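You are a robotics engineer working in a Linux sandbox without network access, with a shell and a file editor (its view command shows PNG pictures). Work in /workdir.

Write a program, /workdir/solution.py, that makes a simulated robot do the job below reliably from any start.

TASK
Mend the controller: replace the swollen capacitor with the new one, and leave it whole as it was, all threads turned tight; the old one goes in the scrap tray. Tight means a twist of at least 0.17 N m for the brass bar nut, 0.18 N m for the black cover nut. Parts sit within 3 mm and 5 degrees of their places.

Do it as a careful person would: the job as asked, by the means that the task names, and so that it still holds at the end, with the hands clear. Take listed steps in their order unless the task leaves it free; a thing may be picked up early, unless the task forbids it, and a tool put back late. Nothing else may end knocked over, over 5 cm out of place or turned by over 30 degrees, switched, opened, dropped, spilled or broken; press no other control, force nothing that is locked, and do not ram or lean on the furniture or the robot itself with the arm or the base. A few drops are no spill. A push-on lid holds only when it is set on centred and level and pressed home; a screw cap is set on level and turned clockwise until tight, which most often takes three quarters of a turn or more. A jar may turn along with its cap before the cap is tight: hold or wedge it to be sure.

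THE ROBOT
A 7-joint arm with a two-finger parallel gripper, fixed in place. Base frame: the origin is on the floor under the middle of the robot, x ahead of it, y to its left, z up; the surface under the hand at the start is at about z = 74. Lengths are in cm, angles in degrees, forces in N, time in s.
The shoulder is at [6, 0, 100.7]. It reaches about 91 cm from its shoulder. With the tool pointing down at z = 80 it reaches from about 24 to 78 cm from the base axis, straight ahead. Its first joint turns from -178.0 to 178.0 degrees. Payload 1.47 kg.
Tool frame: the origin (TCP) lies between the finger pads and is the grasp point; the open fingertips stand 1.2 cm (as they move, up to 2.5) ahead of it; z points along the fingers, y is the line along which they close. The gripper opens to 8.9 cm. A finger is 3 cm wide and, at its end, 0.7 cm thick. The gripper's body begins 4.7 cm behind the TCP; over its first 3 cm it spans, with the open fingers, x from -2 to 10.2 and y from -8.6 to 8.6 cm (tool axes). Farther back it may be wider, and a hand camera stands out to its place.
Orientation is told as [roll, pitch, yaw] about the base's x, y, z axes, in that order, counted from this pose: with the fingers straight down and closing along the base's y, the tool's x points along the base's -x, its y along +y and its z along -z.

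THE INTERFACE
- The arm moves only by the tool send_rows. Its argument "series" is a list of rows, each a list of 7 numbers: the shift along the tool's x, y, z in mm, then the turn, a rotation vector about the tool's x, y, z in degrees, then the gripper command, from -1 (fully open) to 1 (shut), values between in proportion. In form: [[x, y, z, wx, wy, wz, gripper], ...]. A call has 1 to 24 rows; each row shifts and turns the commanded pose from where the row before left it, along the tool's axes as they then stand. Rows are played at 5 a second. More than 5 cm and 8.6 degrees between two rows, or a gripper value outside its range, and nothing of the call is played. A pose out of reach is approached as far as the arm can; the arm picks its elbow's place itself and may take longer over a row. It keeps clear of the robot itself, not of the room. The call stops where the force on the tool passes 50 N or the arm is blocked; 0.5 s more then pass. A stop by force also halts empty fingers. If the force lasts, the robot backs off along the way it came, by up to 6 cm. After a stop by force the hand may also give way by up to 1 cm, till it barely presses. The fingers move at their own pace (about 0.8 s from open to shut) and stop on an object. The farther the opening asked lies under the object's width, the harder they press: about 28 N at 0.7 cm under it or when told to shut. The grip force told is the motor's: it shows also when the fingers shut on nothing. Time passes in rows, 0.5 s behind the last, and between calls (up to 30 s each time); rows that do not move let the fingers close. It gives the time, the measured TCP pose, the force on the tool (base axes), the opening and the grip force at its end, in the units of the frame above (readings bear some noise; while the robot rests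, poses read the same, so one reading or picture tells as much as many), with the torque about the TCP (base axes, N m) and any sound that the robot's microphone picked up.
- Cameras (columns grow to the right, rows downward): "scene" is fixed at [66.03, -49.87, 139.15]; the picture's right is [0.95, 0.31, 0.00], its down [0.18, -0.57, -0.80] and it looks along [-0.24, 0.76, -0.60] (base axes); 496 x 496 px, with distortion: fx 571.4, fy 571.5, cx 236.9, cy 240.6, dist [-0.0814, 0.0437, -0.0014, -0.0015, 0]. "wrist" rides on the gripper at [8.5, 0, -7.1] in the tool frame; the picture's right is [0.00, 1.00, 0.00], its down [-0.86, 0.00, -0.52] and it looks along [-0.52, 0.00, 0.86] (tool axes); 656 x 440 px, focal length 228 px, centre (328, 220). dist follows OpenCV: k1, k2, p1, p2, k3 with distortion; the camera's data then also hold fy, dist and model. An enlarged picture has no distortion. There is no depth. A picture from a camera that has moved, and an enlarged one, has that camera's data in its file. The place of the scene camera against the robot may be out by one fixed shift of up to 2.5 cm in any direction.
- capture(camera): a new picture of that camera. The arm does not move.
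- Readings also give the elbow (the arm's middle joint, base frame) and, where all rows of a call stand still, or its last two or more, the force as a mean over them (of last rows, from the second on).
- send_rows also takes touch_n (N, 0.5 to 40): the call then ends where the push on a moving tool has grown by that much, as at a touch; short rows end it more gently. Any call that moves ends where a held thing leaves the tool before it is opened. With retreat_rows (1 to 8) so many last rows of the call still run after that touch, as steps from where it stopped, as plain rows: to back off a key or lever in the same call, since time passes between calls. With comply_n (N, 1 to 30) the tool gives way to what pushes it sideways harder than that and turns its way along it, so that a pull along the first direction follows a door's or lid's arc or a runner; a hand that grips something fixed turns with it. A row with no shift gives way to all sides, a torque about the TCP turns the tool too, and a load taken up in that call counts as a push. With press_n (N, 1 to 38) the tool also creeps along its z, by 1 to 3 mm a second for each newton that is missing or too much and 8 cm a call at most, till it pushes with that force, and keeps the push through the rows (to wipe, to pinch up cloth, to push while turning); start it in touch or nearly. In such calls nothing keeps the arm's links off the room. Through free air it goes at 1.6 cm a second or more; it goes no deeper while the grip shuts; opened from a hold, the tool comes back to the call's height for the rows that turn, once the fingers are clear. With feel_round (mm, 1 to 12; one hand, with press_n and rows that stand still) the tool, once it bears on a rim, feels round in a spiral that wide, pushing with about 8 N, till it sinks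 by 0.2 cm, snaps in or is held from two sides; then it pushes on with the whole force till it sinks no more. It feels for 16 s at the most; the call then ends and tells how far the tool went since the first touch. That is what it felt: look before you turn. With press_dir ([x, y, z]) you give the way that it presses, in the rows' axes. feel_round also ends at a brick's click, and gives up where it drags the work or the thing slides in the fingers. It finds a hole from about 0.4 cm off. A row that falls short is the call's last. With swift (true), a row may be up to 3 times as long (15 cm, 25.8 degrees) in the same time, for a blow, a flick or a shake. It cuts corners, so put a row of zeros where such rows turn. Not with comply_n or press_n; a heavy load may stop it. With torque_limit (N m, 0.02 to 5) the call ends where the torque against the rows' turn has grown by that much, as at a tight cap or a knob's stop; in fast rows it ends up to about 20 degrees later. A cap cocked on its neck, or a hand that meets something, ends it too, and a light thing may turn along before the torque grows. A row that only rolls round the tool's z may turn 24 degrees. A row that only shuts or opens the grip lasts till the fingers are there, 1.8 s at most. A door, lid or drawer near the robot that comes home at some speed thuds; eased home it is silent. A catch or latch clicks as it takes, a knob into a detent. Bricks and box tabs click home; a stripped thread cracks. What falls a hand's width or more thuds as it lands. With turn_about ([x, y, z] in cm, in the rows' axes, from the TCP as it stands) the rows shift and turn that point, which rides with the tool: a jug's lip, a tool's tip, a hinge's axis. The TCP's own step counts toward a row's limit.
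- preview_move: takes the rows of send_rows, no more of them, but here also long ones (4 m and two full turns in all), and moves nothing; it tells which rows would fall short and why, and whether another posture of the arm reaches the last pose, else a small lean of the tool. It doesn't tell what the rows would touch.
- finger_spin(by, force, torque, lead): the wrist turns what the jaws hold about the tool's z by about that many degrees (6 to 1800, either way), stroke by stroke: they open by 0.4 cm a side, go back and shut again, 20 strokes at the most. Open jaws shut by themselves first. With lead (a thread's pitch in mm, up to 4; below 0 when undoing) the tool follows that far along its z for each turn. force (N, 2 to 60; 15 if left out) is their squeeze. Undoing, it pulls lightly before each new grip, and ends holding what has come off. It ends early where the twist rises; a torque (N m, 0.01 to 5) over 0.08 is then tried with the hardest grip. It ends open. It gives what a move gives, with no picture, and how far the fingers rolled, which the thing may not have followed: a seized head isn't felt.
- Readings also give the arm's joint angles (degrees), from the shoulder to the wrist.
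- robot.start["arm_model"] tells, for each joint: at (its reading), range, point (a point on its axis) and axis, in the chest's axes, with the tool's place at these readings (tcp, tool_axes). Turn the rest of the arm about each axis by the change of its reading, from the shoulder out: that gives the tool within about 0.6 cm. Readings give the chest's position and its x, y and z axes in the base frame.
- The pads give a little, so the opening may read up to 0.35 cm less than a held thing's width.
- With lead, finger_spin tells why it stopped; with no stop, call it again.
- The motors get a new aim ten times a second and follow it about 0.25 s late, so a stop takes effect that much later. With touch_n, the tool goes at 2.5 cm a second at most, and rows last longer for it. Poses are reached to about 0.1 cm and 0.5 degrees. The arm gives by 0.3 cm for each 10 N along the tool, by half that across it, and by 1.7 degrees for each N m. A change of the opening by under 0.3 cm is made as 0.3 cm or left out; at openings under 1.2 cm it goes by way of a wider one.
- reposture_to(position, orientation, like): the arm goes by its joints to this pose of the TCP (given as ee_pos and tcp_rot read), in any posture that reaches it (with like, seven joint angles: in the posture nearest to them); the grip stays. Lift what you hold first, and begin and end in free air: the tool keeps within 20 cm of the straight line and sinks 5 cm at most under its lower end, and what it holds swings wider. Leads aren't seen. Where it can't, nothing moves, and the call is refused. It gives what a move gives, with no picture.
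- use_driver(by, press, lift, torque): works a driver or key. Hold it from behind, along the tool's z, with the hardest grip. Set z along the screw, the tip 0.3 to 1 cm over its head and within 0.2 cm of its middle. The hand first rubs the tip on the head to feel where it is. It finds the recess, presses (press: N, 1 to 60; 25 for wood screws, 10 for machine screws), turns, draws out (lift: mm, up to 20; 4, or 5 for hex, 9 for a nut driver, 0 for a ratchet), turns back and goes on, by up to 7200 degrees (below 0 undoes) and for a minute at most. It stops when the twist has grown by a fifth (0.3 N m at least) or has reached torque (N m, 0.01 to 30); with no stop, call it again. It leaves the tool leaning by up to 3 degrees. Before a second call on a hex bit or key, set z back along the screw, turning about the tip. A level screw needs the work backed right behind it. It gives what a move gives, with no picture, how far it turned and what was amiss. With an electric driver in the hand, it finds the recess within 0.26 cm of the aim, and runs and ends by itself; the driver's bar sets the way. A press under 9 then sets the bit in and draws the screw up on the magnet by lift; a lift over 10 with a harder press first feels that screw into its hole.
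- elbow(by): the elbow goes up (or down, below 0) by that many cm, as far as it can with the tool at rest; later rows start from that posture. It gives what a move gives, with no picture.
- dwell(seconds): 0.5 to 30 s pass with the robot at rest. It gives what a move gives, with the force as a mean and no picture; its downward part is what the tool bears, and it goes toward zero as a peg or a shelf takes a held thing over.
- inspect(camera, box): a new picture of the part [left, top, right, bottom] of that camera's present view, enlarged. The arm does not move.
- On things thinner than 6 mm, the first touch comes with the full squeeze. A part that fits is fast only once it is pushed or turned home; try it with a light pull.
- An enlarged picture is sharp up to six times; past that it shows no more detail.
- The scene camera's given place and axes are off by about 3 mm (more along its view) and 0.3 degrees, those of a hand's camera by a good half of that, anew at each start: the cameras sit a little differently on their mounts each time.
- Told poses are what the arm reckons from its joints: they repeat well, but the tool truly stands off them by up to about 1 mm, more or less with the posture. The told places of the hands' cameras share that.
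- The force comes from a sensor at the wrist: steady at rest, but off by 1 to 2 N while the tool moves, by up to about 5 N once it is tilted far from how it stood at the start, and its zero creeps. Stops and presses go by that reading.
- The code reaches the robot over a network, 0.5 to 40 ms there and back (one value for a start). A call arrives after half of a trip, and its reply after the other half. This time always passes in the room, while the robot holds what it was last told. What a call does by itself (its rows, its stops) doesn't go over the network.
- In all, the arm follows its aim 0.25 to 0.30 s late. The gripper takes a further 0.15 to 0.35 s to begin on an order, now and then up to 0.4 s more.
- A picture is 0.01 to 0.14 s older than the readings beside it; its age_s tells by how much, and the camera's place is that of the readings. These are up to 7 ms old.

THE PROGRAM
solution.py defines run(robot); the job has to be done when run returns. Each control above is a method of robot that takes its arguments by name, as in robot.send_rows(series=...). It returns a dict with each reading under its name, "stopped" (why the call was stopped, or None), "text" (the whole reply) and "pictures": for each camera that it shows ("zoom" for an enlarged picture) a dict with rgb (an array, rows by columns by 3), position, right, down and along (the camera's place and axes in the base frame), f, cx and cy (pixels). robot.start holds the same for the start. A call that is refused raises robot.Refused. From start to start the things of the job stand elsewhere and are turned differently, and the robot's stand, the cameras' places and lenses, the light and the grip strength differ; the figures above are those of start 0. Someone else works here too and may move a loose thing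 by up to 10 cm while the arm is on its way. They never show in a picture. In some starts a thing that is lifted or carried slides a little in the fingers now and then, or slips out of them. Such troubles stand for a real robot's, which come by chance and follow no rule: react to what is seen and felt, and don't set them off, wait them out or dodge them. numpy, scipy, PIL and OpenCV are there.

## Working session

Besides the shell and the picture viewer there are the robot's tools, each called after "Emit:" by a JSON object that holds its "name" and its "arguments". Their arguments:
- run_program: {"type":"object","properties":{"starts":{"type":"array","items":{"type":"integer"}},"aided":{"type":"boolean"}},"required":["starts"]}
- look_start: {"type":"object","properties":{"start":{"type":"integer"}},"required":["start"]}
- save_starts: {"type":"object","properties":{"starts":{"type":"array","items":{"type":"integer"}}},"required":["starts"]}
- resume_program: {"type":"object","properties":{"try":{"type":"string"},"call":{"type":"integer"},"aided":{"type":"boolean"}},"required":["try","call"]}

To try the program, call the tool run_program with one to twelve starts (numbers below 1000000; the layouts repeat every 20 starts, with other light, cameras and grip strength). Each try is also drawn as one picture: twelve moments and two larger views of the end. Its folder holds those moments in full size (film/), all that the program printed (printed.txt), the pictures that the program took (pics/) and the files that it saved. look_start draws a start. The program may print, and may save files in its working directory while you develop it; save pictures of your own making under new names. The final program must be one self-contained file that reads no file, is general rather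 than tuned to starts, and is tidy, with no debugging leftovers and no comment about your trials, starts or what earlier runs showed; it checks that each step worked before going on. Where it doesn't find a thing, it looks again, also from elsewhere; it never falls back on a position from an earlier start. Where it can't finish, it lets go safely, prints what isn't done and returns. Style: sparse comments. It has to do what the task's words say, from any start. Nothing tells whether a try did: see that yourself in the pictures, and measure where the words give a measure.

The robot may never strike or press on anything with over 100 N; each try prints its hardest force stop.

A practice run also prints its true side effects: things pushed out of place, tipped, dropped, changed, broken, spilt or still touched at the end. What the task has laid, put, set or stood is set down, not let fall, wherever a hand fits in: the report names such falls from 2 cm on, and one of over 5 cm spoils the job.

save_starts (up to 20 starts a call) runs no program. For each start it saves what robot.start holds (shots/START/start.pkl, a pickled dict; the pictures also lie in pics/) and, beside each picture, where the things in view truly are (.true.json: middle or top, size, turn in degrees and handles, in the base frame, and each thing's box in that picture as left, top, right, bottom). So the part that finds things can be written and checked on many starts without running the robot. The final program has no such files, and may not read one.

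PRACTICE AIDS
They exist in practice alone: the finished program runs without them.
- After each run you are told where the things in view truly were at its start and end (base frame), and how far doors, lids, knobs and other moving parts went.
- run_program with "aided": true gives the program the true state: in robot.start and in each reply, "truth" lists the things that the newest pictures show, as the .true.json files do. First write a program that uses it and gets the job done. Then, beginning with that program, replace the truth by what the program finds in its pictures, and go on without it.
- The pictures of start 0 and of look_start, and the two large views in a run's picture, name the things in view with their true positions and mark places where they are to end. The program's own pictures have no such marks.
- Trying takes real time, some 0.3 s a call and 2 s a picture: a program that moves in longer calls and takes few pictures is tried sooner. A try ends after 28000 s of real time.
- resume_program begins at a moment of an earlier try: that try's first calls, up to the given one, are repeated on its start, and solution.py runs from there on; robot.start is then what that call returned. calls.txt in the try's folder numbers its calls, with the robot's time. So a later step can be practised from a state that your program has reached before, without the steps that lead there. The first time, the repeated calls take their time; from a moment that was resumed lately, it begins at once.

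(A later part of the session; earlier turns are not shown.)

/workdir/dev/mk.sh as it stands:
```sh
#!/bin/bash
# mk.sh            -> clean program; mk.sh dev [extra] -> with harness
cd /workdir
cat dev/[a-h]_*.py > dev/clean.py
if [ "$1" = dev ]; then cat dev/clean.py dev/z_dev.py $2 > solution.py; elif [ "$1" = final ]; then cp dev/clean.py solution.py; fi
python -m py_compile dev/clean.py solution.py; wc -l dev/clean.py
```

Emit:
{"name": "run_program", "arguments": {"starts": [1000,1001,1002,1003,1004,1005,1006,1007,1008,1009,1010,1011]}}

```text
start 1000: the program ran to its end; ended at 1201 s after 802 calls; force stops 0; side effects: none; picture: runs/034_start1000/film.png
truly, at the start (base frame, cm): new capacitor middle [68.2, 10.6, 77.5], turned 45.0 degrees; controller cover middle [48.7, 23.8, 81.1], turned -45.0 degrees; black cover nut middle [52.6, 19.9, 85.5], turned -45.0 degrees; scrap tray top [58.6, -0.9, 75.3], turned -45.0 degrees; scrap tray middle [58.6, -0.9, 76.6], turned -45.0 degrees; blue kit board middle [45.8, 22.4, 76.0], turned -45.0 degrees; controller chassis middle [48.7, 23.8, 80.1], turned -45.0 degrees
truly, at the end (base frame, cm): controller cover middle [48.8, 23.9, 81.1], turned -45.0 degrees; black cover nut middle [52.6, 20.0, 85.5], turned -40.0 degrees; swollen capacitor middle [59.0, -1.2, 77.5], turned 45.0 degrees; scrap tray top [58.6, -0.9, 75.3], turned -45.0 degrees; controller chassis middle [48.7, 23.9, 80.1], turned -45.0 degrees; scrap tray middle [58.6, -0.9, 76.6], turned -45.0 degrees; blue kit board middle [45.9, 22.4, 76.0], turned -45.0 degrees; controller leaflet middle [66.1, 43.1, 87.3], turned -50.0 degrees
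The controller is mended.

start 1001: the program ran to its end; ended at 1649 s after 1018 calls; force stops 0; side effects: none; picture: runs/034_start1001/film.png
truly, at the start (base frame, cm): new capacitor middle [59.6, 29.4, 77.5], turned 51.0 degrees; controller cover middle [38.8, 40.4, 81.1], turned -39.0 degrees; black cover nut middle [43.1, 36.9, 85.5], turned -39.0 degrees; scrap tray top [51.3, 16.8, 75.3], turned -39.0 degrees
truly, at the end (base frame, cm): controller cover middle [38.7, 40.5, 81.1], turned -39.0 degrees; black cover nut middle [43.0, 37.0, 85.5], turned -58.0 degrees; swollen capacitor middle [51.6, 16.2, 77.6], turned 51.0 degrees; scrap tray top [51.3, 16.9, 75.3], turned -39.0 degrees; controller chassis middle [38.7, 40.4, 80.1], turned -39.0 degrees; scrap tray middle [51.3, 16.9, 76.6], turned -39.0 degrees; blue kit board middle [36.1, 38.7, 76.0], turned -39.0 degrees; controller leaflet middle [55.4, 62.5, 87.3], turned -40.0 degrees
While taking off the bar nut: the bar nut slipped out.
The controller is mended.

start 1002: the program ran to its end; ended at 1181 s after 799 calls; force stops 0; side effects: none; picture: runs/034_start1002/film.png
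truly, at the start (base frame, cm): new capacitor middle [56.8, -33.2, 77.5], turned 7.0 degrees; controller cover middle [49.6, -10.8, 81.1], turned -83.0 degrees; black cover nut middle [50.2, -16.3, 85.5], turned -83.0 degrees; scrap tray top [42.0, -36.4, 75.3], turned -83.0 degrees; controller chassis middle [49.6, -10.8, 80.1], turned -83.0 degrees; blue kit board middle [46.5, -10.2, 76.0], turned -83.0 degrees; scrap tray middle [42.0, -36.4, 76.6], turned -83.0 degrees
truly, at the end (base frame, cm): controller cover middle [49.5, -10.7, 81.1], turned -83.0 degrees; black cover nut middle [50.1, -16.3, 85.5], turned -104.0 degrees; swollen capacitor middle [42.2, -37.2, 77.6], turned 6.0 degrees; scrap tray top [42.0, -36.4, 75.3], turned -83.0 degrees; controller chassis middle [49.5, -10.8, 80.1], turned -83.0 degrees; scrap tray middle [42.0, -36.4, 76.6], turned -83.0 degrees; blue kit board middle [46.5, -10.2, 76.0], turned -83.0 degrees; controller leaflet middle [78.0, -11.2, 87.3], turned -82.0 degrees
The controller is mended.

start 1003: the program ran to its end; ended at 1333 s after 869 calls; force stops 0; side effects: none; picture: runs/034_start1003/film.png
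truly, at the start (base frame, cm): new capacitor middle [64.7, 23.0, 77.5], turned 42.0 degrees; controller cover middle [45.9, 37.2, 81.1], turned -48.0 degrees; black cover nut middle [49.6, 33.1, 85.5], turned -48.0 degrees; scrap tray top [54.5, 11.9, 75.3], turned -48.0 degrees
truly, at the end (base frame, cm): controller cover middle [46.0, 37.1, 81.1], turned -48.0 degrees; black cover nut middle [49.7, 33.0, 85.5], turned -82.0 degrees; swollen capacitor middle [54.9, 11.4, 77.6], turned 42.0 degrees; scrap tray top [54.5, 11.9, 75.3], turned -48.0 degrees; controller chassis middle [46.0, 37.1, 80.1], turned -48.0 degrees; controller leaflet middle [66.2, 49.3, 87.3], turned -47.0 degrees; scrap tray middle [54.5, 11.9, 76.6], turned -48.0 degrees; blue kit board middle [43.0, 35.9, 76.0], turned -48.0 degrees
While taking off the clamp bar: the clamp bar slipped out.
The controller is mended.

start 1004: the program ran to its end; ended at 1201 s after 815 calls; force stops 0; side effects: none; picture: runs/034_start1004/film.png
truly, at the start (base frame, cm): new capacitor middle [64.6, 17.5, 77.5], turned 50.0 degrees; controller cover middle [44.1, 29.1, 81.1], turned -40.0 degrees; black cover nut middle [48.3, 25.5, 85.5], turned -40.0 degrees; scrap tray top [55.9, 5.2, 75.3], turned -40.0 degrees; blue kit board middle [41.4, 27.5, 76.0], turned -40.0 degrees; controller chassis middle [44.1, 29.1, 80.1], turned -40.0 degrees; scrap tray middle [55.9, 5.2, 76.6], turned -40.0 degrees
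truly, at the end (base frame, cm): controller cover middle [44.2, 29.3, 81.1], turned -41.0 degrees; black cover nut middle [48.3, 25.7, 85.5], turned 161.0 degrees; swollen capacitor middle [56.4, 5.0, 77.6], turned 49.0 degrees; scrap tray top [55.9, 5.3, 75.3], turned -40.0 degrees; controller chassis middle [44.1, 29.2, 80.1], turned -41.0 degrees; scrap tray middle [55.9, 5.3, 76.6], turned -40.0 degrees; blue kit board middle [41.4, 27.5, 76.0], turned -40.0 degrees; controller leaflet middle [62.5, 50.9, 87.3], turned -42.0 degrees
The controller is mended.

start 1005: the program ran to its end; ended at 1217 s after 815 calls; force stops 0; side effects: none; picture: runs/034_start1005/film.png
truly, at the start (base frame, cm): new capacitor middle [68.8, 30.4, 77.5], turned 49.0 degrees; controller cover middle [48.5, 42.2, 81.1], turned -41.0 degrees; black cover nut middle [52.6, 38.6, 85.5], turned -41.0 degrees; scrap tray top [60.0, 18.2, 75.3], turned -41.0 degrees
truly, at the end (base frame, cm): controller cover middle [48.7, 42.3, 81.1], turned -41.0 degrees; black cover nut middle [52.7, 38.7, 85.5], turned -49.0 degrees; swollen capacitor middle [60.6, 17.5, 77.6], turned 49.0 degrees; scrap tray top [60.0, 18.2, 75.3], turned -41.0 degrees; controller chassis middle [48.6, 42.3, 80.1], turned -41.0 degrees; scrap tray middle [60.0, 18.2, 76.6], turned -41.0 degrees; blue kit board middle [45.8, 40.7, 76.0], turned -41.0 degrees; controller leaflet middle [69.8, 61.4, 87.3], turned -42.0 degrees
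The controller is mended.

start 1006: the program ran to its end; ended at 1355 s after 856 calls; force stops 1, the hardest at 50 N; side effects: none; picture: runs/034_start1006/film.png
truly, at the start (base frame, cm): new capacitor middle [65.2, 9.4, 77.5], turned 42.0 degrees; controller cover middle [46.5, 23.7, 81.1], turned -48.0 degrees; black cover nut middle [50.1, 19.6, 85.5], turned -48.0 degrees; scrap tray top [54.9, -1.6, 75.3], turned -48.0 degrees; controller chassis middle [46.5, 23.7, 80.1], turned -48.0 degrees; blue kit board middle [43.6, 22.5, 76.0], turned -48.0 degrees; controller leaflet middle [68.6, 38.8, 87.3], turned -48.0 degrees; scrap tray middle [54.9, -1.6, 76.6], turned -48.0 degrees
truly, at the end (base frame, cm): controller cover middle [46.5, 23.6, 81.1], turned -49.0 degrees; black cover nut middle [50.1, 19.5, 85.5], turned -69.0 degrees; swollen capacitor middle [55.3, -2.0, 77.6], turned 42.0 degrees; scrap tray top [54.9, -1.6, 75.3], turned -48.0 degrees; controller chassis middle [46.5, 23.6, 80.1], turned -49.0 degrees; scrap tray middle [54.9, -1.6, 76.6], turned -48.0 degrees; blue kit board middle [43.6, 22.4, 76.0], turned -48.0 degrees; controller leaflet middle [68.6, 38.8, 87.3], turned -48.0 degrees
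While taking off the cover: the cover slipped out.
The controller is mended.

start 1007: the program ran to its end; ended at 1238 s after 808 calls; force stops 0; side effects: none; picture: runs/034_start1007/film.png
truly, at the start (base frame, cm): new capacitor middle [76.2, 17.3, 77.5], turned 47.0 degrees; controller cover middle [56.3, 29.9, 81.1], turned -43.0 degrees; black cover nut middle [60.3, 26.2, 85.5], turned -43.0 degrees; scrap tray top [66.9, 5.5, 75.3], turned -43.0 degrees; blue kit board middle [53.5, 28.4, 76.0], turned -43.0 degrees; controller chassis middle [56.3, 29.9, 80.1], turned -43.0 degrees
truly, at the end (base frame, cm): controller cover middle [56.3, 29.9, 81.1], turned -43.0 degrees; black cover nut middle [60.2, 26.1, 85.5], turned -52.0 degrees; swollen capacitor middle [67.6, 5.0, 77.6], turned 47.0 degrees; scrap tray top [66.9, 5.5, 75.3], turned -43.0 degrees; controller chassis middle [56.2, 29.9, 80.1], turned -44.0 degrees; scrap tray middle [66.9, 5.5, 76.6], turned -43.0 degrees; blue kit board middle [53.5, 28.4, 76.0], turned -43.0 degrees; controller leaflet middle [74.1, 51.5, 87.3], turned -45.0 degrees
The controller is mended.

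start 1008: the program ran to its end; ended at 1233 s after 805 calls; force stops 0; side effects: none; picture: runs/034_start1008/film.png
truly, at the start (base frame, cm): new capacitor middle [58.7, 27.7, 77.5], turned 49.0 degrees; controller cover middle [38.2, 39.4, 81.1], turned -41.0 degrees; black cover nut middle [42.4, 35.8, 85.5], turned -41.0 degrees; scrap tray top [50.0, 15.5, 75.3], turned -41.0 degrees; controller chassis middle [38.2, 39.4, 80.1], turned -41.0 degrees; blue kit board middle [35.5, 37.8, 76.0], turned -41.0 degrees
truly, at the end (base frame, cm): controller cover middle [38.2, 39.4, 81.1], turned -41.0 degrees; black cover nut middle [42.4, 35.8, 85.5], turned -49.0 degrees; swollen capacitor middle [51.0, 14.6, 77.5], turned 49.0 degrees; scrap tray top [50.0, 15.5, 75.3], turned -41.0 degrees; controller chassis middle [38.2, 39.4, 80.1], turned -41.0 degrees; scrap tray middle [50.0, 15.5, 76.6], turned -41.0 degrees; blue kit board middle [35.5, 37.8, 76.0], turned -41.0 degrees; controller leaflet middle [54.7, 62.0, 87.3], turned -31.0 degrees
The controller is mended.

start 1009: the program ran to its end; ended at 1420 s after 910 calls; force stops 0; side effects: none; picture: runs/034_start1009/film.png
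truly, at the start (base frame, cm): new capacitor middle [57.8, 29.1, 77.5], turned 51.0 degrees; controller cover middle [37.0, 40.1, 81.1], turned -39.0 degrees; black cover nut middle [41.3, 36.7, 85.5], turned -39.0 degrees; scrap tray top [49.5, 16.6, 75.3], turned -39.0 degrees; controller chassis middle [37.0, 40.1, 80.1], turned -39.0 degrees; blue kit board middle [34.4, 38.4, 76.0], turned -39.0 degrees; controller leaflet middle [46.4, 63.8, 87.3], turned -39.0 degrees
truly, at the end (base frame, cm): controller cover middle [37.2, 40.2, 81.1], turned -39.0 degrees; black cover nut middle [41.4, 36.7, 85.5], turned -62.0 degrees; swollen capacitor middle [50.0, 16.2, 77.6], turned 51.0 degrees; scrap tray top [49.5, 16.6, 75.3], turned -39.0 degrees; controller chassis middle [37.1, 40.2, 80.1], turned -39.0 degrees; scrap tray middle [49.5, 16.6, 76.6], turned -39.0 degrees; blue kit board middle [34.4, 38.4, 76.0], turned -39.0 degrees; controller leaflet middle [46.4, 63.8, 87.3], turned -39.0 degrees
While fitting the bar nut: the fingers did not get hold of the bar nut.
The controller is mended.

start 1010: the program ran to its end; ended at 1236 s after 815 calls; force stops 0; side effects: none; picture: runs/034_start1010/film.png
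truly, at the start (base frame, cm): new capacitor middle [67.1, 9.8, 77.5], turned 41.0 degrees; controller cover middle [48.5, 24.2, 81.1], turned -49.0 degrees; black cover nut middle [52.1, 20.1, 85.5], turned -49.0 degrees; scrap tray top [56.7, -1.1, 75.3], turned -49.0 degrees; controller chassis middle [48.5, 24.2, 80.1], turned -49.0 degrees; blue kit board middle [45.6, 23.0, 76.0], turned -49.0 degrees; controller leaflet middle [66.6, 44.7, 87.3], turned -59.0 degrees
truly, at the end (base frame, cm): controller cover middle [48.6, 24.2, 81.1], turned -49.0 degrees; black cover nut middle [52.1, 20.0, 85.5], turned -68.0 degrees; swollen capacitor middle [57.3, -1.8, 77.6], turned 42.0 degrees; scrap tray top [56.7, -1.1, 75.3], turned -49.0 degrees; controller chassis middle [48.5, 24.2, 80.1], turned -49.0 degrees; scrap tray middle [56.7, -1.1, 76.6], turned -49.0 degrees; blue kit board middle [45.6, 23.0, 76.0], turned -49.0 degrees; controller leaflet middle [66.6, 44.7, 87.3], turned -59.0 degrees
The controller is mended.

start 1011: the program ran to its end; ended at 1211 s after 811 calls; force stops 0; side effects: none; picture: runs/034_start1011/film.png
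truly, at the start (base frame, cm): new capacitor middle [73.5, 1.6, 77.5], turned 39.0 degrees; controller cover middle [55.5, 16.7, 81.1], turned -51.0 degrees; black cover nut middle [59.0, 12.4, 85.5], turned -51.0 degrees; scrap tray top [62.8, -8.9, 75.3], turned -51.0 degrees; blue kit board middle [52.5, 15.6, 76.0], turned -51.0 degrees; controller chassis middle [55.5, 16.7, 80.1], turned -51.0 degrees
truly, at the end (base frame, cm): controller cover middle [55.5, 16.9, 81.1], turned -51.0 degrees; black cover nut middle [58.9, 12.6, 85.5], turned -50.0 degrees; swollen capacitor middle [63.1, -9.5, 77.6], turned 39.0 degrees; scrap tray top [62.8, -8.9, 75.3], turned -51.0 degrees; controller chassis middle [55.5, 16.9, 80.1], turned -51.0 degrees; scrap tray middle [62.8, -8.9, 76.6], turned -51.0 degrees; blue kit board middle [52.5, 15.7, 76.0], turned -51.0 degrees; controller leaflet middle [77.1, 34.0, 87.3], turned -49.0 degrees
The controller is mended.
```

View /workdir/runs/034_start1006/film.png

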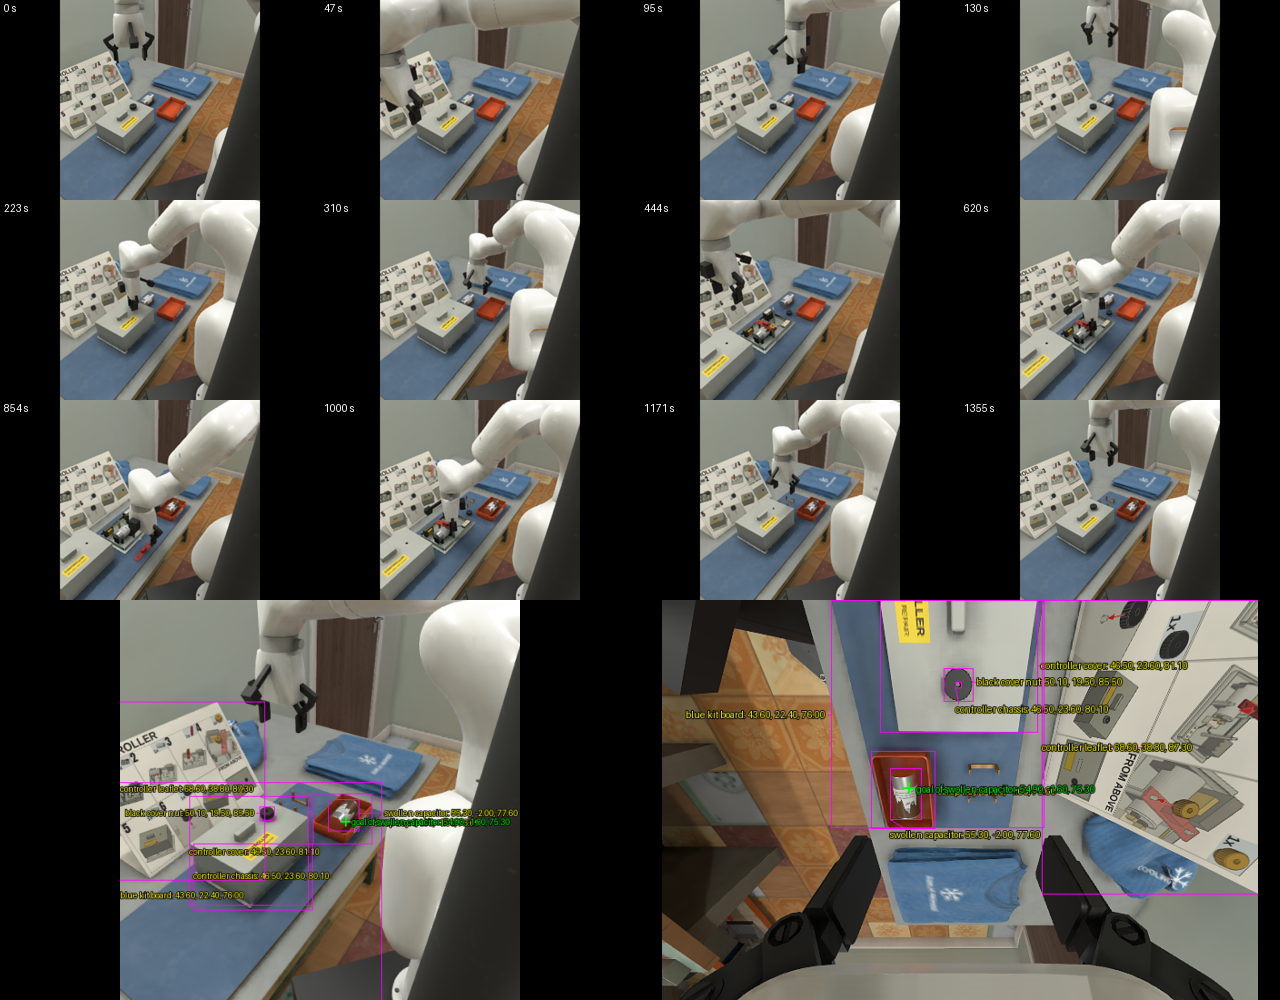

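```bash
cd /workdir && cp solution.py dev/final_v1.py; ls runs/034_start1006 runs/034_start1006/pics | head -150 | tr '\n' ' '; echo; sed -n 150,215p runs/034_start1006/calls.txt | tr '\n' ';'; cat runs/034_start1006/pics/$(ls runs/034_start1006/pics | grep json | sed -n 30p)
```

```text
runs/034_start1006: calls.txt film film.png pics printed.txt solution.py  runs/034_start1006/pics: 000_scene.json 000_scene.png 000_wrist.json 000_wrist.png 001_wrist.json 001_wrist.png 004_scene.json 004_scene.png 008_zoom.json 008_zoom.png 013_zoom.json 013_zoom.png 017_zoom.json 017_zoom.png 020_zoom.json 020_zoom.png 024_zoom.json 024_zoom.png 027_zoom.json 027_zoom.png 032_zoom.json 032_zoom.png 037_wrist.json 037_wrist.png 043_wrist.json 043_wrist.png 047_zoom.json 047_zoom.png 052_zoom.json 052_zoom.png 056_zoom.json 056_zoom.png 059_zoom.json 059_zoom.png 063_zoom.json 063_zoom.png 066_zoom.json 066_zoom.png 070_zoom.json 070_zoom.png 076_zoom.json 076_zoom.png 080_zoom.json 080_zoom.png 084_zoom.json 084_zoom.png 089_zoom.json 089_zoom.png 096_zoom.json 096_zoom.png 100_zoom.json 100_zoom.png 104_zoom.json 104_zoom.png 167_zoom.json 167_zoom.png 173_zoom.json 173_zoom.png 181_zoom.json 181_zoom.png 186_zoom.json 186_zoom.png 203_zoom.json 203_zoom.png 207_zoom.json 207_zoom.png 213_zoom.json 213_zoom.png 216_zoom.json 216_zoom.png 219_zoom.json 219_zoom.png 222_zoom.json 222_zoom.png 226_zoom.json 226_zoom.png 237_zoom.json 237_zoom.png 243_zoom.json 243_zoom.png 249_zoom.json 249_zoom.png 256_zoom.json 256_zoom.png 259_zoom.json 259_zoom.png 262_zoom.json 262_zoom.png 265_zoom.json 265_zoom.png 268_zoom.json 268_zoom.png 272_zoom.json 272_zoom.png 275_zoom.json 275_zoom.png 279_zoom.json 279_zoom.png 412_zoom.json 412_zoom.png 418_zoom.json 418_zoom.png 425_zoom.json 425_zoom.png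 430_zoom.json 430_zoom.png 434_zoom.json 434_zoom.png 444_zoom.json 444_zoom.png 450_zoom.json 450_zoom.png 457_zoom.json 457_zoom.png 460_zoom.json 460_zoom.png 464_zoom.json 464_zoom.png 475_zoom.json 475_zoom.png 479_zoom.json 479_zoom.png 485_zoom.json 485_zoom.png 491_zoom.json 491_zoom.png 494_zoom.json 494_zoom.png 498_zoom.json 498_zoom.png 509_zoom.json 509_zoom.png 515_zoom.json 515_zoom.png 521_zoom.json 521_zoom.png 524_zoom.json 524_zoom.png 528_zoom.json 528_zoom.png 538_zoom.json 
150 297.8 s send_rows;151 302.6 s send_rows;152 304.0 s send_rows;153 305.9 s send_rows;154 306.9 s dwell;155 307.0 s inspect;156 309.5 s send_rows;157 311.9 s send_rows;158 312.9 s dwell;159 313.0 s inspect;160 319.7 s send_rows;161 321.1 s reposture_to;162 323.1 s send_rows;163 324.9 s send_rows;164 326.1 s send_rows;165 328.9 s send_rows;166 330.1 s send_rows;167 332.1 s send_rows;168 333.4 s send_rows;169 342.4 s send_rows;170 343.8 s reposture_to;171 345.0 s send_rows;172 346.8 s send_rows;173 347.8 s dwell;174 347.9 s inspect;175 354.4 s send_rows;176 355.6 s send_rows;177 356.6 s dwell;178 356.7 s inspect;179 359.6 s send_rows;180 364.4 s reposture_to;181 368.0 s send_rows;182 369.0 s dwell;183 369.1 s inspect;184 371.9 s send_rows;185 372.9 s dwell;186 372.9 s inspect;187 375.8 s send_rows;188 376.8 s dwell;189 376.8 s inspect;190 378.8 s send_rows;191 379.8 s dwell;192 379.9 s inspect;193 395.6 s send_rows;194 396.6 s dwell;195 396.6 s inspect;196 398.5 s send_rows;197 400.3 s send_rows;198 401.4 s send_rows;199 404.2 s send_rows;200 405.4 s send_rows;201 410.6 s send_rows;202 412.9 s send_rows;203 417.7 s send_rows;204 418.8 s dwell;205 418.8 s inspect;206 420.0 s send_rows;207 421.4 s send_rows;208 423.3 s send_rows;209 424.3 s send_rows;210 425.3 s dwell;211 425.3 s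 inspect;212 427.0 s send_rows;213 428.8 s send_rows;214 430.6 s send_rows;215 432.2 s send_rows;{"position": [54.7, 11.47, 90.71], "right": [0.744, 0.6681, -0.007], "down": [0.5748, -0.6347, 0.5166], "along": [0.3407, -0.3884, -0.8562], "f": 637.8, "cx": 321.0, "cy": 582.9, "age_s": 0.04}
```

```bash
cd /workdir && bash dev/mk.sh dev
```

```text
1201 dev/clean.py
```

Emit:
{"name": "run_program", "arguments": {"starts": [1006,1009], "aided": true}}

```text
start 1006: the program ran to its end; ended at 1445 s after 894 calls; force stops 0; side effects: none; picture: runs/035_start1006/film.png
truly, at the start (base frame, cm): new capacitor middle [65.2, 9.4, 77.5], turned 42.0 degrees; controller cover middle [46.5, 23.7, 81.1], turned -48.0 degrees; black cover nut middle [50.1, 19.6, 85.5], turned -48.0 degrees; scrap tray top [54.9, -1.6, 75.3], turned -48.0 degrees; controller chassis middle [46.5, 23.7, 80.1], turned -48.0 degrees; blue kit board middle [43.6, 22.5, 76.0], turned -48.0 degrees; controller leaflet middle [68.6, 38.8, 87.3], turned -48.0 degrees; scrap tray middle [54.9, -1.6, 76.6], turned -48.0 degrees
truly, at the end (base frame, cm): controller cover middle [46.5, 23.7, 81.1], turned -49.0 degrees; black cover nut middle [50.1, 19.5, 85.5], turned -57.0 degrees; swollen capacitor middle [55.4, -2.2, 77.6], turned 42.0 degrees; scrap tray top [54.9, -1.6, 75.3], turned -48.0 degrees; controller chassis middle [46.5, 23.6, 80.1], turned -49.0 degrees; scrap tray middle [54.9, -1.6, 76.6], turned -48.0 degrees; blue kit board middle [43.6, 22.4, 76.0], turned -48.0 degrees; controller leaflet middle [68.6, 38.8, 87.3], turned -48.0 degrees
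While fitting the clamp bar: the clamp bar slipped out.
The controller is mended.
time 1445.5 calls 894 cpu 115

start 1009: the program ran to its end; ended at 1191 s after 802 calls; force stops 0; side effects: none; picture: runs/035_start1009/film.png
truly, at the start (base frame, cm): new capacitor middle [57.8, 29.1, 77.5], turned 51.0 degrees; controller cover middle [37.0, 40.1, 81.1], turned -39.0 degrees; black cover nut middle [41.3, 36.7, 85.5], turned -39.0 degrees; scrap tray top [49.5, 16.6, 75.3], turned -39.0 degrees; controller chassis middle [37.0, 40.1, 80.1], turned -39.0 degrees; blue kit board middle [34.4, 38.4, 76.0], turned -39.0 degrees; controller leaflet middle [46.4, 63.8, 87.3], turned -39.0 degrees
truly, at the end (base frame, cm): controller cover middle [37.0, 40.1, 81.1], turned -39.0 degrees; black cover nut middle [41.3, 36.6, 85.5], turned -78.0 degrees; swollen capacitor middle [49.9, 16.1, 77.6], turned 51.0 degrees; scrap tray top [49.5, 16.6, 75.3], turned -39.0 degrees; controller chassis middle [37.0, 40.1, 80.1], turned -39.0 degrees; scrap tray middle [49.5, 16.6, 76.6], turned -39.0 degrees; blue kit board middle [34.4, 38.4, 76.0], turned -39.0 degrees; controller leaflet middle [46.4, 63.8, 87.3], turned -39.0 degrees
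The controller is mended.
time 1191.0 calls 802 cpu 79
```

```bash
cd /workdir && cat > solution.py <<'E'
def run(robot):
    print(robot.start['text'][:700])
E
python - <<'E'
import re
L=[l.split() for l in open('/workdir/runs/034_start1006/calls.txt')]
print(L[0], L[-1])
print([l for l in L if len(l)>4][:10])
E
```

```text
['1', '0.1', 's', 'capture'] ['856', '1354.8', 's', 'send_rows']
[]
```

Emit:
{"name": "resume_program", "arguments": {"try": "034_start1006", "call": 168}}

```text
start 1006: the program ran to its end; ended at 333 s after 0 calls; force stops 0; side effects: none; picture: runs/036_start1006/film.png
truly, at the start (base frame, cm): new capacitor middle [65.2, 9.4, 77.5], turned 42.0 degrees; controller cover middle [46.5, 23.7, 81.1], turned -48.0 degrees; black cover nut middle [50.1, 19.6, 85.5], turned -48.0 degrees; scrap tray top [54.9, -1.6, 75.3], turned -48.0 degrees; controller chassis middle [46.5, 23.7, 80.1], turned -48.0 degrees; blue kit board middle [43.6, 22.5, 76.0], turned -48.0 degrees; controller leaflet middle [68.6, 38.8, 87.3], turned -48.0 degrees; scrap tray middle [54.9, -1.6, 76.6], turned -48.0 degrees
truly, at the end (base frame, cm): new capacitor middle [65.2, 9.4, 77.5], turned 42.0 degrees; controller cover middle [46.5, 23.7, 81.1], turned -48.0 degrees; scrap tray top [54.9, -1.6, 75.3], turned -48.0 degrees; controller chassis middle [46.5, 23.7, 80.1], turned -48.0 degrees; blue kit board middle [43.6, 22.5, 76.0], turned -48.0 degrees; controller leaflet middle [68.6, 38.8, 87.3], turned -48.0 degrees; scrap tray middle [54.9, -1.6, 76.6], turned -48.0 degrees
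time_s: 333.4
ee_pos: [46.04, 24.24, 91.05]
tcp_rot: [0.2, -0.3, -48.3]
force: [-0.1, 0.3, 0.2]
mean force: [-0.04, 0.31, 0.19]
ft_torque: [-0.03, -0.01, 0.0]
grip_width: 2.41
finger_force: 0.1
joint angles: [1.0, 3.8, 30.7, 122.9, -2.7, 53.7, -98.5]
elbow: [12.39, 2.8, 129.61]
joints allow a turn about the tool's z of: [270.0, -70.0]
chest position: [-0.0, 0.0, 100.7]
chest axes: [[1.0, 0.0, 0.0], [0.0, 1.0, 0.0], [0.0, 0.0, 1.0]]
```

```bash
cd /workdir && python - <<'E'
L=[l.split() for l in open('/workdir/runs/034_start1006/calls.txt')]
t=[float(l[1]) for l in L]
s=''
for i in range(80,len(L)):
    k=L[i][3]
    if k=='inspect': s+=f'P\n{i+2}: '
    elif k=='dwell': pass
    else: s+=f'{"R" if k[0]=="r" else ""}{t[i]-t[i-1]:.1f} '
print(s)
E
```

```text
P
82: 32.6 P
85: 2.0 0.8 P
89: 6.0 1.0 1.6 1.1 2.4 2.0 2.8 1.2 1.2 0.8 3.5 1.4 2.8 3.4 1.2 2.8 3.4 0.7 1.4 3.6 4.5 1.2 2.7 3.4 0.8 1.2 2.8 1.5 1.3 0.8 3.4 1.2 3.6 0.9 1.2 1.6 3.5 0.8 1.2 2.8 1.2 1.2 0.8 3.4 0.8 1.4 2.8 2.6 0.9 5.4 0.8 3.9 P
143: 1.1 3.0 1.8 1.1 P
149: 1.6 4.2 4.8 1.4 1.9 P
156: 2.5 2.4 P
160: 6.7 R1.4 2.0 1.8 1.2 2.8 1.2 2.0 1.3 9.0 R1.4 1.2 1.8 P
175: 6.5 1.2 P
179: 2.9 R4.8 3.6 P
184: 2.8 P
187: 2.9 P
190: 2.0 P
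193: 15.7 P
196: 1.9 1.8 1.1 2.8 1.2 5.2 2.3 4.8 P
206: 1.2 1.4 1.9 1.0 P
212: 1.7 1.8 1.8 1.6 P
218: 4.2 R1.4 5.4 1.2 P
224: 2.9 P
227: 2.8 P
230: 2.8 P
233: 2.6 P
236: 14.7 P
239: 3.0 P
242: 1.8 2.3 P
246: 4.3 1.8 1.3 2.3 1.2 1.4 1.2 1.2 0.8 2.0 1.4 1.4 1.8 0.8 1.1 1.4 2.1 1.4 1.4 2.0 1.4 1.4 2.2 1.2 1.3 2.4 1.4 1.4 2.1 0.8 1.4 1.4 2.0 1.4 1.4 1.9 1.2 1.4 2.0 1.4 1.4 2.0 1.2 1.4 2.0 0.8 1.1 1.4 2.0 1.4 1.4 2.0 1.2 1.4 2.0 1.4 1.4 1.2 1.1 0.8 2.2 0.8 1.3 1.4 1.4 1.2 0.8 1.9 1.2 1.4 1.3 1.2 0.8 2.0 1.4 1.5 1.3 1.2 0.8 2.2 0.8 1.2 1.4 1.3 1.2 0.8 2.0 0.8 1.4 1.3 1.4 1.2 0.8 2.0 1.2 1.3 1.3 1.2 0.8 2.0 1.2 1.5 1.2 1.2 0.8 2.1 0.8 1.2 1.4 1.3 1.2 0.8 2.0 1.2 1.3 1.3 1.1 0.8 2.2 1.2 1.5 2.6 1.0 1.3 2.3 P
373: 1.1 3.8 1.7 1.1 P
379: 1.9 2.4 2.5 1.4 0.9 P
386: 3.8 2.0 P
390: 1.6 1.6 P
394: 3.5 1.8 2.0 2.4 1.2 1.6 2.8 3.3 P
404: 1.1 1.4 1.7 1.1 P
410: 2.0 2.2 5.0 1.8 P
416: 2.8 P
419: 1.6 2.3 P
423: 1.5 1.4 1.6 4.4 1.9 4.8 2.8 3.0 P
433: 1.4 1.8 P
437: 1.1 1.6 2.0 1.1 P
443: 1.7 2.5 1.1 1.4 P
449: 3.5 P
452: 3.1 2.5 P
456: 1.6 1.4 2.1 3.6 2.0 5.1 2.7 2.7 P
466: 1.5 4.8 1.7 1.3 P
472: 1.8 2.8 1.0 1.4 P
478: 1.8 P
481: 2.3 3.8 P
485: 5.6 1.8 1.9 2.4 1.2 3.9 3.6 P
494: 1.2 2.4 1.6 1.0 P
500: 1.6 2.8 2.8 1.6 P
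506: 1.7 P
509: 2.7 2.3 P
513: 1.7 3.2 P
517: 1.9 1.6 1.0 2.4 1.4 3.9 1.8 P
526: 1.1 1.8 1.3 1.2 P
532: 1.8 2.4 0.8 1.4 1.4 2.4 0.8 1.4 1.4 2.6 0.8 1.1 1.5 2.4 0.8 1.4 1.4 1.6 1.2 0.8 2.0 0.8 1.4 1.4 2.4 0.8 1.2 1.4 1.9 1.2 1.4 2.5 1.2 1.4 2.5 1.2 1.4 2.0 1.4 1.4 2.5 1.2 1.4 2.2 1.4 1.3 1.9 0.8 1.2 1.4 2.0 1.4 1.4 2.4 1.4 1.4 2.5 1.2 0.8 0.8 0.8 0.7 0.8 0.8 0.8 2.1 1.4 0.8 0.8 0.8 0.8 0.8 0.7 0.8 2.0 1.2 0.8 0.8 0.8 0.8 0.8 0.8 0.8 1.9 1.3 0.7 0.8 0.8 0.8 0.8 0.8 0.8 2.0 1.4 0.8 0.8 0.7 0.8 0.8 0.8 0.8 2.0 1.2 0.8 0.8 0.8 0.7 0.8 0.8 0.8 2.0 0.8 1.4 1.0 0.8 0.8 0.8 0.8 0.8 0.7 1.8 0.8 1.4 0.8 0.8 0.8 0.8 0.8 0.8 0.7 2.1 1.2 0.8 0.8 0.8 0.8 0.8 0.8 0.8 2.0 1.1 0.8 0.8 0.8 0.8 0.8 0.8 0.8 2.0 1.2 0.8 0.9 1.6 2.2 1.6 P
689: 1.9 2.2 P
693: 1.9 P
696: 3.7 P
699: 1.7 1.8 1.3 2.8 1.4 5.3 2.7 1.7 P
709: 1.3 5.4 2.2 2.0 1.1 P
716: 1.6 1.8 1.3 1.6 P
722: 1.2 P
725: 3.1 0.8 P
729: 1.7 4.1 P
733: 4.0 4.8 1.5 2.7 3.6 1.4 5.4 5.4 0.8 P
744: 1.2 1.7 1.8 1.2 P
750: 3.5 3.4 0.8 1.2 3.1 1.8 1.2 0.8 3.8 1.4 2.8 3.3 1.4 2.8 3.2 1.2 3.0 3.4 0.8 1.4 2.8 3.4 0.7 1.2 0.8 0.8 0.8 0.8 0.8 0.8 0.8 0.8 0.7 0.8 0.8 0.8 0.8 0.8 0.8 0.8 0.8 0.8 0.8 0.7 3.4 0.8 1.2 0.8 0.8 0.8 0.8 0.8 1.0 0.8 0.8 0.7 0.8 0.8 0.8 0.8 1.6 0.8 0.8 0.8 0.8 0.8 0.8 3.8 1.6 1.2 0.7 0.8 0.8 0.8 0.8 0.8 0.8 0.8 0.8 0.8 0.8 0.7 0.8 0.8 0.8 0.8 0.8 0.8 0.8 0.8 3.6 0.8 1.5 0.8 0.8 0.8 1.2 1.8 2.2 1.6 P
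852: 2.0 0.8 P
856: 6.9 
```

```bash
cd /workdir && sed -n 800,822p runs/034_start1006/calls.txt | tr '\n' ';'
```

```text
800 1291.8 s send_rows;801 1292.6 s send_rows;802 1293.6 s send_rows;803 1294.4 s send_rows;804 1295.2 s send_rows;805 1295.9 s send_rows;806 1296.7 s send_rows;807 1297.5 s send_rows;808 1298.3 s send_rows;809 1299.1 s send_rows;810 1300.7 s send_rows;811 1301.5 s send_rows;812 1302.3 s send_rows;813 1303.1 s send_rows;814 1303.9 s send_rows;815 1304.7 s send_rows;816 1305.5 s send_rows;817 1309.3 s send_rows;818 1310.9 s send_rows;819 1312.1 s send_rows;820 1312.8 s send_rows;821 1313.6 s send_rows;822 1314.4 s send_rows;
```

Emit:
{"name": "resume_program", "arguments": {"try": "034_start1006", "call": 810}}

```text
start 1006: the program ran to its end; ended at 1295 s after 0 calls; force stops 0; side effects: cover knob is still touched; picture: runs/037_start1006/film.png
truly, at the start (base frame, cm): new capacitor middle [65.2, 9.4, 77.5], turned 42.0 degrees; controller cover middle [46.5, 23.7, 81.1], turned -48.0 degrees; black cover nut middle [50.1, 19.6, 85.5], turned -48.0 degrees; scrap tray top [54.9, -1.6, 75.3], turned -48.0 degrees; controller chassis middle [46.5, 23.7, 80.1], turned -48.0 degrees; blue kit board middle [43.6, 22.5, 76.0], turned -48.0 degrees; controller leaflet middle [68.6, 38.8, 87.3], turned -48.0 degrees; scrap tray middle [54.9, -1.6, 76.6], turned -48.0 degrees
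truly, at the end (base frame, cm): controller cover middle [46.5, 23.6, 81.1], turned -49.0 degrees; black cover nut middle [50.1, 19.5, 85.6], turned -99.0 degrees; swollen capacitor middle [55.3, -2.0, 77.6], turned 42.0 degrees; scrap tray top [54.9, -1.6, 75.3], turned -48.0 degrees; controller chassis middle [46.5, 23.6, 80.1], turned -48.0 degrees; blue kit board middle [43.6, 22.4, 76.0], turned -48.0 degrees; scrap tray middle [54.9, -1.6, 76.6], turned -48.0 degrees; controller leaflet middle [68.6, 38.8, 87.3], turned -48.0 degrees
time_s: 1295.3
ee_pos: [50.1, 19.52, 88.37]
tcp_rot: [0.0, 0.1, 173.6]
force: [-0.1, -0.1, 0.9]
ft_torque: [0.06, -0.01, 0.01]
grip_width: 3.2
finger_force: 27.3
joint angles: [17.6, 8.1, 6.4, 121.7, -1.3, 50.1, 31.2]
elbow: [14.71, 3.38, 129.01]
joints allow a turn about the tool's z of: [140.0, -210.0]
chest position: [-0.0, 0.0, 100.7]
chest axes: [[1.0, 0.0, -0.0001], [0.0, 1.0, 0.0], [0.0001, 0.0, 1.0]]
```

```bash
cd /workdir && cat runs/02[3-9]*/log.txt runs/03*/log.txt | grep -o "STOP.*" | sed -E 's/-?[0-9.]+//g' | cut -c1-110 | sort | uniq -c | sort -rn | head; python - <<'E'
import glob
for f in sorted(glob.glob('/workdir/runs/03[0-5]_*/calls.txt')):
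    L=[l.split() for l in open(f)]
    t=[float(l[1]) for l in L]; d=[0]+[b-a for a,b in zip(t,t[1:])]
    odd=[(i+1,round(d[i],1)) for i in range(3,len(d)-3) if d[i]>1.15 and L[i][3]=='send_rows' and all(x<1.05 and L[i+k][3]=='send_rows' for k,x in zip((-2,-1,1,2,3),d[i-2:i]+d[i+1:i+4]))]
    rep=[round(d[i],1) for i in range(len(d)) if L[i][3].startswith('repos')]
    print(f[14:27],odd,rep[:14])
E
```

```text
    109 STOP stopped in row : the force on the tool changed by as much as was asked; the commanded pose now lies on th
     14 STOP stopped in row : the held thing left the tool; the commanded pose is now the measured one [, , ]
      2 STOP stopped in row : the force on the tool passed its limit at  N (the readings are from after the stop); the
030_start200/ [] [1.2, 4.0, 3.1, 1.6, 3.4]
030_start201/ [(845, 1.5)] [1.6, 0.8, 3.4, 1.4, 1.4]
030_start205/ [(732, 1.6)] [1.5, 3.9, 3.4, 1.4]
030_start208/ [] [1.8, 3.5, 1.4, 1.3]
030_start209/ [] [0.8, 3.9, 3.5, 1.4, 1.4]
030_start211/ [] [1.8, 3.9, 3.0, 1.5]
030_start213/ [] [1.6, 3.3, 1.3, 1.3]
030_start214/ [] [0.9, 3.8, 3.3, 1.3]
030_start215/ [] [5.6, 1.3, 3.9, 3.4, 1.3, 1.3]
030_start216/ [] [1.8, 3.3, 1.5, 1.4]
030_start218/ [(771, 1.5)] [5.6, 3.4, 1.3, 1.5, 1.4]
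030_start219/ [(798, 1.6), (813, 1.6), (817, 1.6)] [1.8, 3.4, 1.4]
031_start200/ [] [1.2, 4.0, 3.1, 1.6, 3.4]
032_start302/ [(990, 1.6)] [5.5, 1.6, 1.5, 1.9, 1.6, 1.4, 4.9, 1.4]
032_start303/ [] [1.8, 1.4, 1.5, 1.6, 3.4, 1.8, 4.9, 1.4, 1.6, 1.6, 5.0, 1.6, 1.6, 5.0]
032_start304/ [] [1.7, 1.9, 1.8, 1.3, 1.6, 4.6, 4.7, 4.6]
032_start306/ [(698, 1.5)] [1.8, 1.9, 1.8, 1.5, 1.7, 4.9, 1.5, 2.3]
032_start307/ [] [2.1, 1.4, 4.9, 1.4, 1.6, 3.3, 1.8, 1.8, 1.5, 1.6, 1.6, 4.9, 4.9, 1.4]
032_start310/ [] [2.3, 1.6, 1.6, 1.5, 5.0, 1.4, 1.4, 5.1, 3.4, 4.9, 1.5]
032_start312/ [] [5.9, 1.5, 4.8, 1.3, 1.8, 4.9, 1.5, 1.6, 4.9, 1.5, 4.9, 4.8, 4.8, 1.7]
032_start317/ [] [0.9, 4.7, 4.9, 1.3, 1.5, 1.4, 1.8, 1.4, 4.9, 4.9, 4.9, 1.5, 1.7, 4.9]
033_start400/ [(994, 1.6)] [1.8, 1.7, 1.5, 1.5, 4.9, 4.8, 4.7, 4.7, 1.4, 2.1]
033_start401/ [] [1.0, 1.9, 2.0, 1.4, 4.7, 4.8, 4.8, 4.8, 1.5, 1.4, 4.8, 1.5, 4.9, 4.3]
033_start402/ [] [4.8, 4.6, 1.9, 1.6, 1.5, 1.3, 3.2, 4.6, 3.6, 1.3, 4.7, 1.9]
033_start403/ [(1103, 1.6)] [1.9, 1.4, 1.6, 1.9, 5.0, 1.5, 1.5, 5.0, 1.8, 4.8, 4.8, 4.8, 1.4, 1.4]
033_start405/ [] [1.5, 1.4, 1.7, 1.6, 1.5, 4.9, 1.5, 4.8, 4.9, 5.1, 1.8, 4.9, 4.8, 1.4]
033_start407/ [] [1.7, 4.8, 1.4, 1.5, 4.9, 1.7, 4.7, 1.6, 1.8, 1.4]
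033_start408/ [] [1.8, 1.5, 1.6, 1.5, 4.7, 4.8, 4.3, 4.8, 4.7, 4.8, 4.3, 4.8, 4.8, 4.8]
033_start409/ [(1235, 1.6)] [1.8, 1.5, 1.5, 1.6, 2.0, 1.4, 4.7, 1.5, 1.6, 1.5, 2.7, 1.3]
033_start411/ [(1154, 1.5), (1183, 1.6)] [1.5, 1.4, 2.0, 1.8, 1.8, 1.5, 1.7, 1.4, 1.5, 2.0, 4.8]
033_start413/ [] [1.7, 1.6, 1.5, 1.4, 1.3, 4.0]
033_start416/ [] [5.9, 1.9, 1.9, 1.6, 3.4, 1.5, 1.7, 4.7, 4.6, 4.7, 4.6, 4.7, 4.9, 1.4]
033_start419/ [] [2.1, 1.9, 1.7, 2.0, 1.4, 1.7, 1.7, 1.8, 4.9, 1.5, 1.6, 1.5, 5.0, 1.9]
034_start1000 [(756, 1.5)] [5.6, 2.0, 1.6, 1.4, 1.4]
034_start1001 [(788, 1.5)] [0.7, 1.6, 1.3, 4.8, 1.3, 4.9, 1.3]
034_start1002 [] [5.0, 1.8, 1.4, 1.3]
034_start1003 [] [1.1, 1.6, 1.8, 1.4]
034_start1004 [(747, 1.5)] [1.7, 1.6, 1.6, 1.5, 1.4]
034_start1005 [(764, 1.5)] [0.8, 4.7, 1.3, 1.3]
034_start1006 [(810, 1.6)] [1.9, 1.5, 1.6, 1.4, 1.4, 4.8, 1.4]
034_start1007 [] [1.7, 4.8, 1.4, 1.3]
034_start1008 [(761, 1.5)] [1.2, 1.9, 1.4, 1.4]
034_start1009 [] [1.0, 1.8, 1.4, 4.7, 4.9, 1.3]
034_start1010 [(772, 1.6), (794, 1.6)] [1.6, 1.9, 1.4, 1.4]
034_start1011 [] [1.9, 1.5, 1.5]
035_start1006 [] [1.9, 1.4, 1.6, 1.5, 1.7, 4.6, 3.9, 4.6, 2.3]
035_start1009 [(734, 1.5)] [1.0, 1.9, 1.3, 1.4]
```

```bash
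cd /workdir && grep -B3 -A2 "passed its limit" runs/02[3-9]*/log.txt runs/03*/log.txt | cut -c1-330; python - <<'E'
import glob
for f in sorted(glob.glob('/workdir/runs/03[045]_*/calls.txt')):
    L=[l.split() for l in open(f)]
    t=[float(l[1]) for l in L]; d=[0]+[b-a for a,b in zip(t,t[1:])]
    print(f[14:27],' '.join(f'{x:.1f}' for x in d[-18:]))
E
```

```text
runs/024_start108/log.txt-   898 c538 p88 check_hold swollen capacitor 0.66 hold [-0.61  0.    1.34] at [24.69 -9.98  6.62] yaw -89.8 tilt 0 | err [1.53 1.83 4.02] dyaw 0.6 ttilt 90 
runs/024_start108/log.txt-   898 c538 p88 TROUBLE the swollen capacitor did not go down to its place < <module> run run attempt scrap set_down
runs/024_start108/log.txt-   905 c542 p89 check_hold swollen capacitor 0.64 hold [-0.61  0.    1.34] at [-20.36 -11.94   7.98] yaw -89.8 tilt 1 | err [-43.51   0.01   5.28] dyaw 0.5 ttilt 90 
runs/024_start108/log.txt:   910 c544 p89 STOP stopped in row 20: the force on the tool passed its limit at 50 N (the readings are from after the stop); the commanded pose is now the measured one [0.5, -0.5, -0.8]
runs/024_start108/log.txt-   912 c545 p89 lower True [ 0.   -0.13  1.35] F [0.1, -1.1, -0.7] [-21.73 -12.01   4.96] yaw 0 tilt 0 
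runs/024_start108/log.txt-   913 c547 p90 check_hold swollen capacitor 0.65 hold [-0.56  0.04  1.33] at [-20.49 -12.03   3.58] yaw -89.8 tilt 0 | err [-43.64  -0.08   0.88] dyaw 0.5 ttilt 90 
--
runs/026_start106/log.txt-   631 c388 p52 examine clamp bar 0.93 at [-5.08 -5.65  2.22] yaw -16.5 tilt 148 | err [ 0.1   0.04 -0.28] dyaw -4.7 ttilt 148 [10s]
runs/026_start106/log.txt-   631 c388 p52 accept clamp bar True 0.93 att 180 at [-5.08 -5.65  2.22] yaw -16.5 tilt 148 | err [ 0.1   0.04 -0.28] dyaw -4.7 ttilt 148 
runs/026_start106/log.txt-   648 c392 p53 accept clamp bar True 0.99 att 180 at [-5.09 -5.67  2.22] yaw -16.5 tilt 148 | err [ 0.09  0.02 -0.28] dyaw -4.7 ttilt 148 
runs/026_start106/log.txt:   658 c396 p53 STOP stopped in row 5: the force on the tool passed its limit at 50 N (the readings are from after the stop); the commanded pose is now the measured one [-1.8, 0.4, 1.5]
runs/026_start106/log.txt-   659 c397 p53 TROUBLE the hand met something < attempt put_aside carry pick take glide
runs/026_start106/log.txt-   667 c402 p54 candidates clamp bar [[-3.7, -4.3, 1.4], [-4.6, -2.5, 6.3], [-5.2, -7.7, 0.9]] 
030_start200/ 1.0 0.0 2.8 0.8 1.0 0.0 35.1 2.3 1.0 0.0 3.3 1.3 1.4 4.2 1.7 1.5 10.0 1.7
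030_start201/ 0.7 0.8 0.8 0.7 3.4 1.3 0.8 1.2 1.7 1.5 1.4 1.0 0.0 2.3 0.7 1.1 0.0 7.1
030_start205/ 0.7 3.5 1.2 0.7 0.8 0.9 0.8 1.2 1.7 1.4 1.5 1.0 0.1 2.1 0.8 1.1 0.0 7.0
030_start208/ 0.8 0.7 3.4 1.4 0.7 0.8 0.8 1.1 1.8 1.3 1.6 1.0 0.0 2.3 0.8 1.0 0.0 7.0
030_start209/ 0.7 0.8 3.1 1.2 0.7 0.8 0.7 1.2 1.7 1.4 1.5 1.0 0.0 2.3 0.8 1.0 0.0 7.0
030_start211/ 0.9 0.8 0.7 0.8 3.3 1.4 0.8 1.1 1.7 1.4 1.6 1.0 0.0 2.2 0.7 1.0 0.1 7.0
030_start213/ 0.8 0.7 0.7 3.3 1.4 0.7 0.7 1.3 1.7 1.4 1.6 1.0 0.0 2.2 0.7 1.0 0.0 7.0
030_start214/ 0.8 0.7 3.4 0.8 1.1 0.8 0.7 0.9 1.7 1.4 1.7 1.0 0.0 2.3 0.7 1.0 0.0 7.0
030_start215/ 0.8 0.7 3.4 0.7 1.4 0.7 0.8 0.9 1.7 1.4 1.7 1.0 0.0 2.2 0.7 1.0 0.1 6.9
030_start216/ 0.8 0.9 0.7 3.2 1.2 0.8 0.8 1.4 1.8 1.4 1.4 1.0 0.0 2.3 0.8 1.0 0.0 7.1
030_start218/ 0.8 3.3 0.9 1.4 0.7 0.8 0.7 2.0 1.9 1.5 1.3 1.0 0.1 2.0 0.8 1.0 0.0 6.9
030_start219/ 0.8 0.7 0.8 4.2 1.4 0.8 0.8 1.1 1.8 1.4 1.4 1.0 0.0 2.2 0.8 1.0 0.0 6.9
034_start1000 0.7 0.8 3.4 1.5 1.2 0.7 0.7 1.2 1.7 1.3 1.6 1.0 0.0 1.9 0.7 1.0 0.0 6.8
034_start1001 0.7 3.3 0.7 1.4 0.7 0.7 0.7 1.3 1.7 1.5 1.5 1.0 0.0 1.9 0.7 1.0 0.0 6.8
034_start1002 0.7 3.8 0.7 1.1 0.7 0.7 0.7 1.2 1.6 1.4 1.5 1.0 0.0 1.9 0.7 1.0 0.0 6.7
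034_start1003 0.7 0.8 3.9 0.8 1.1 0.8 0.9 1.2 1.7 1.3 1.4 1.0 0.0 2.0 0.8 1.0 0.0 6.8
034_start1004 0.8 0.7 0.7 3.3 1.3 0.8 0.7 1.3 1.7 1.3 1.6 1.0 0.0 2.0 0.7 1.0 0.0 6.8
034_start1005 3.4 0.7 1.4 0.7 0.7 1.2 10.1 1.1 1.3 1.7 1.3 1.0 0.0 2.1 0.7 1.0 0.0 6.8
034_start1006 0.8 3.6 0.8 1.5 0.8 0.8 0.8 1.2 1.8 2.2 1.6 1.0 0.0 2.0 0.8 1.1 0.0 6.9
034_start1007 0.8 0.8 4.6 0.7 1.2 0.8 0.8 1.1 1.8 1.3 1.6 1.0 0.1 1.9 0.8 1.1 0.0 6.9
034_start1008 0.8 0.8 0.7 3.2 1.2 0.7 0.8 1.6 1.7 1.4 1.6 1.0 0.1 2.7 0.8 1.0 0.1 7.5
034_start1009 0.7 3.3 0.8 1.3 0.8 0.7 0.8 1.1 1.7 1.4 1.5 1.1 0.0 1.9 0.8 1.0 0.1 6.7
034_start1010 0.8 4.6 0.8 1.2 0.8 0.7 0.8 1.2 1.9 1.3 1.6 1.1 0.0 2.7 1.6 1.0 0.1 6.7
034_start1011 0.7 0.8 3.5 0.8 1.2 0.7 0.7 1.6 1.7 1.4 1.3 1.0 0.1 2.8 0.7 1.1 0.0 7.5
035_start1006 0.8 0.7 4.5 0.8 1.4 0.7 0.8 1.2 1.8 1.4 1.6 1.0 0.0 2.1 0.7 1.1 0.0 6.9
035_start1009 0.7 0.9 0.8 3.1 1.1 0.8 0.7 1.2 1.8 1.3 1.6 1.0 0.0 2.0 0.8 1.0 0.0 6.8
```

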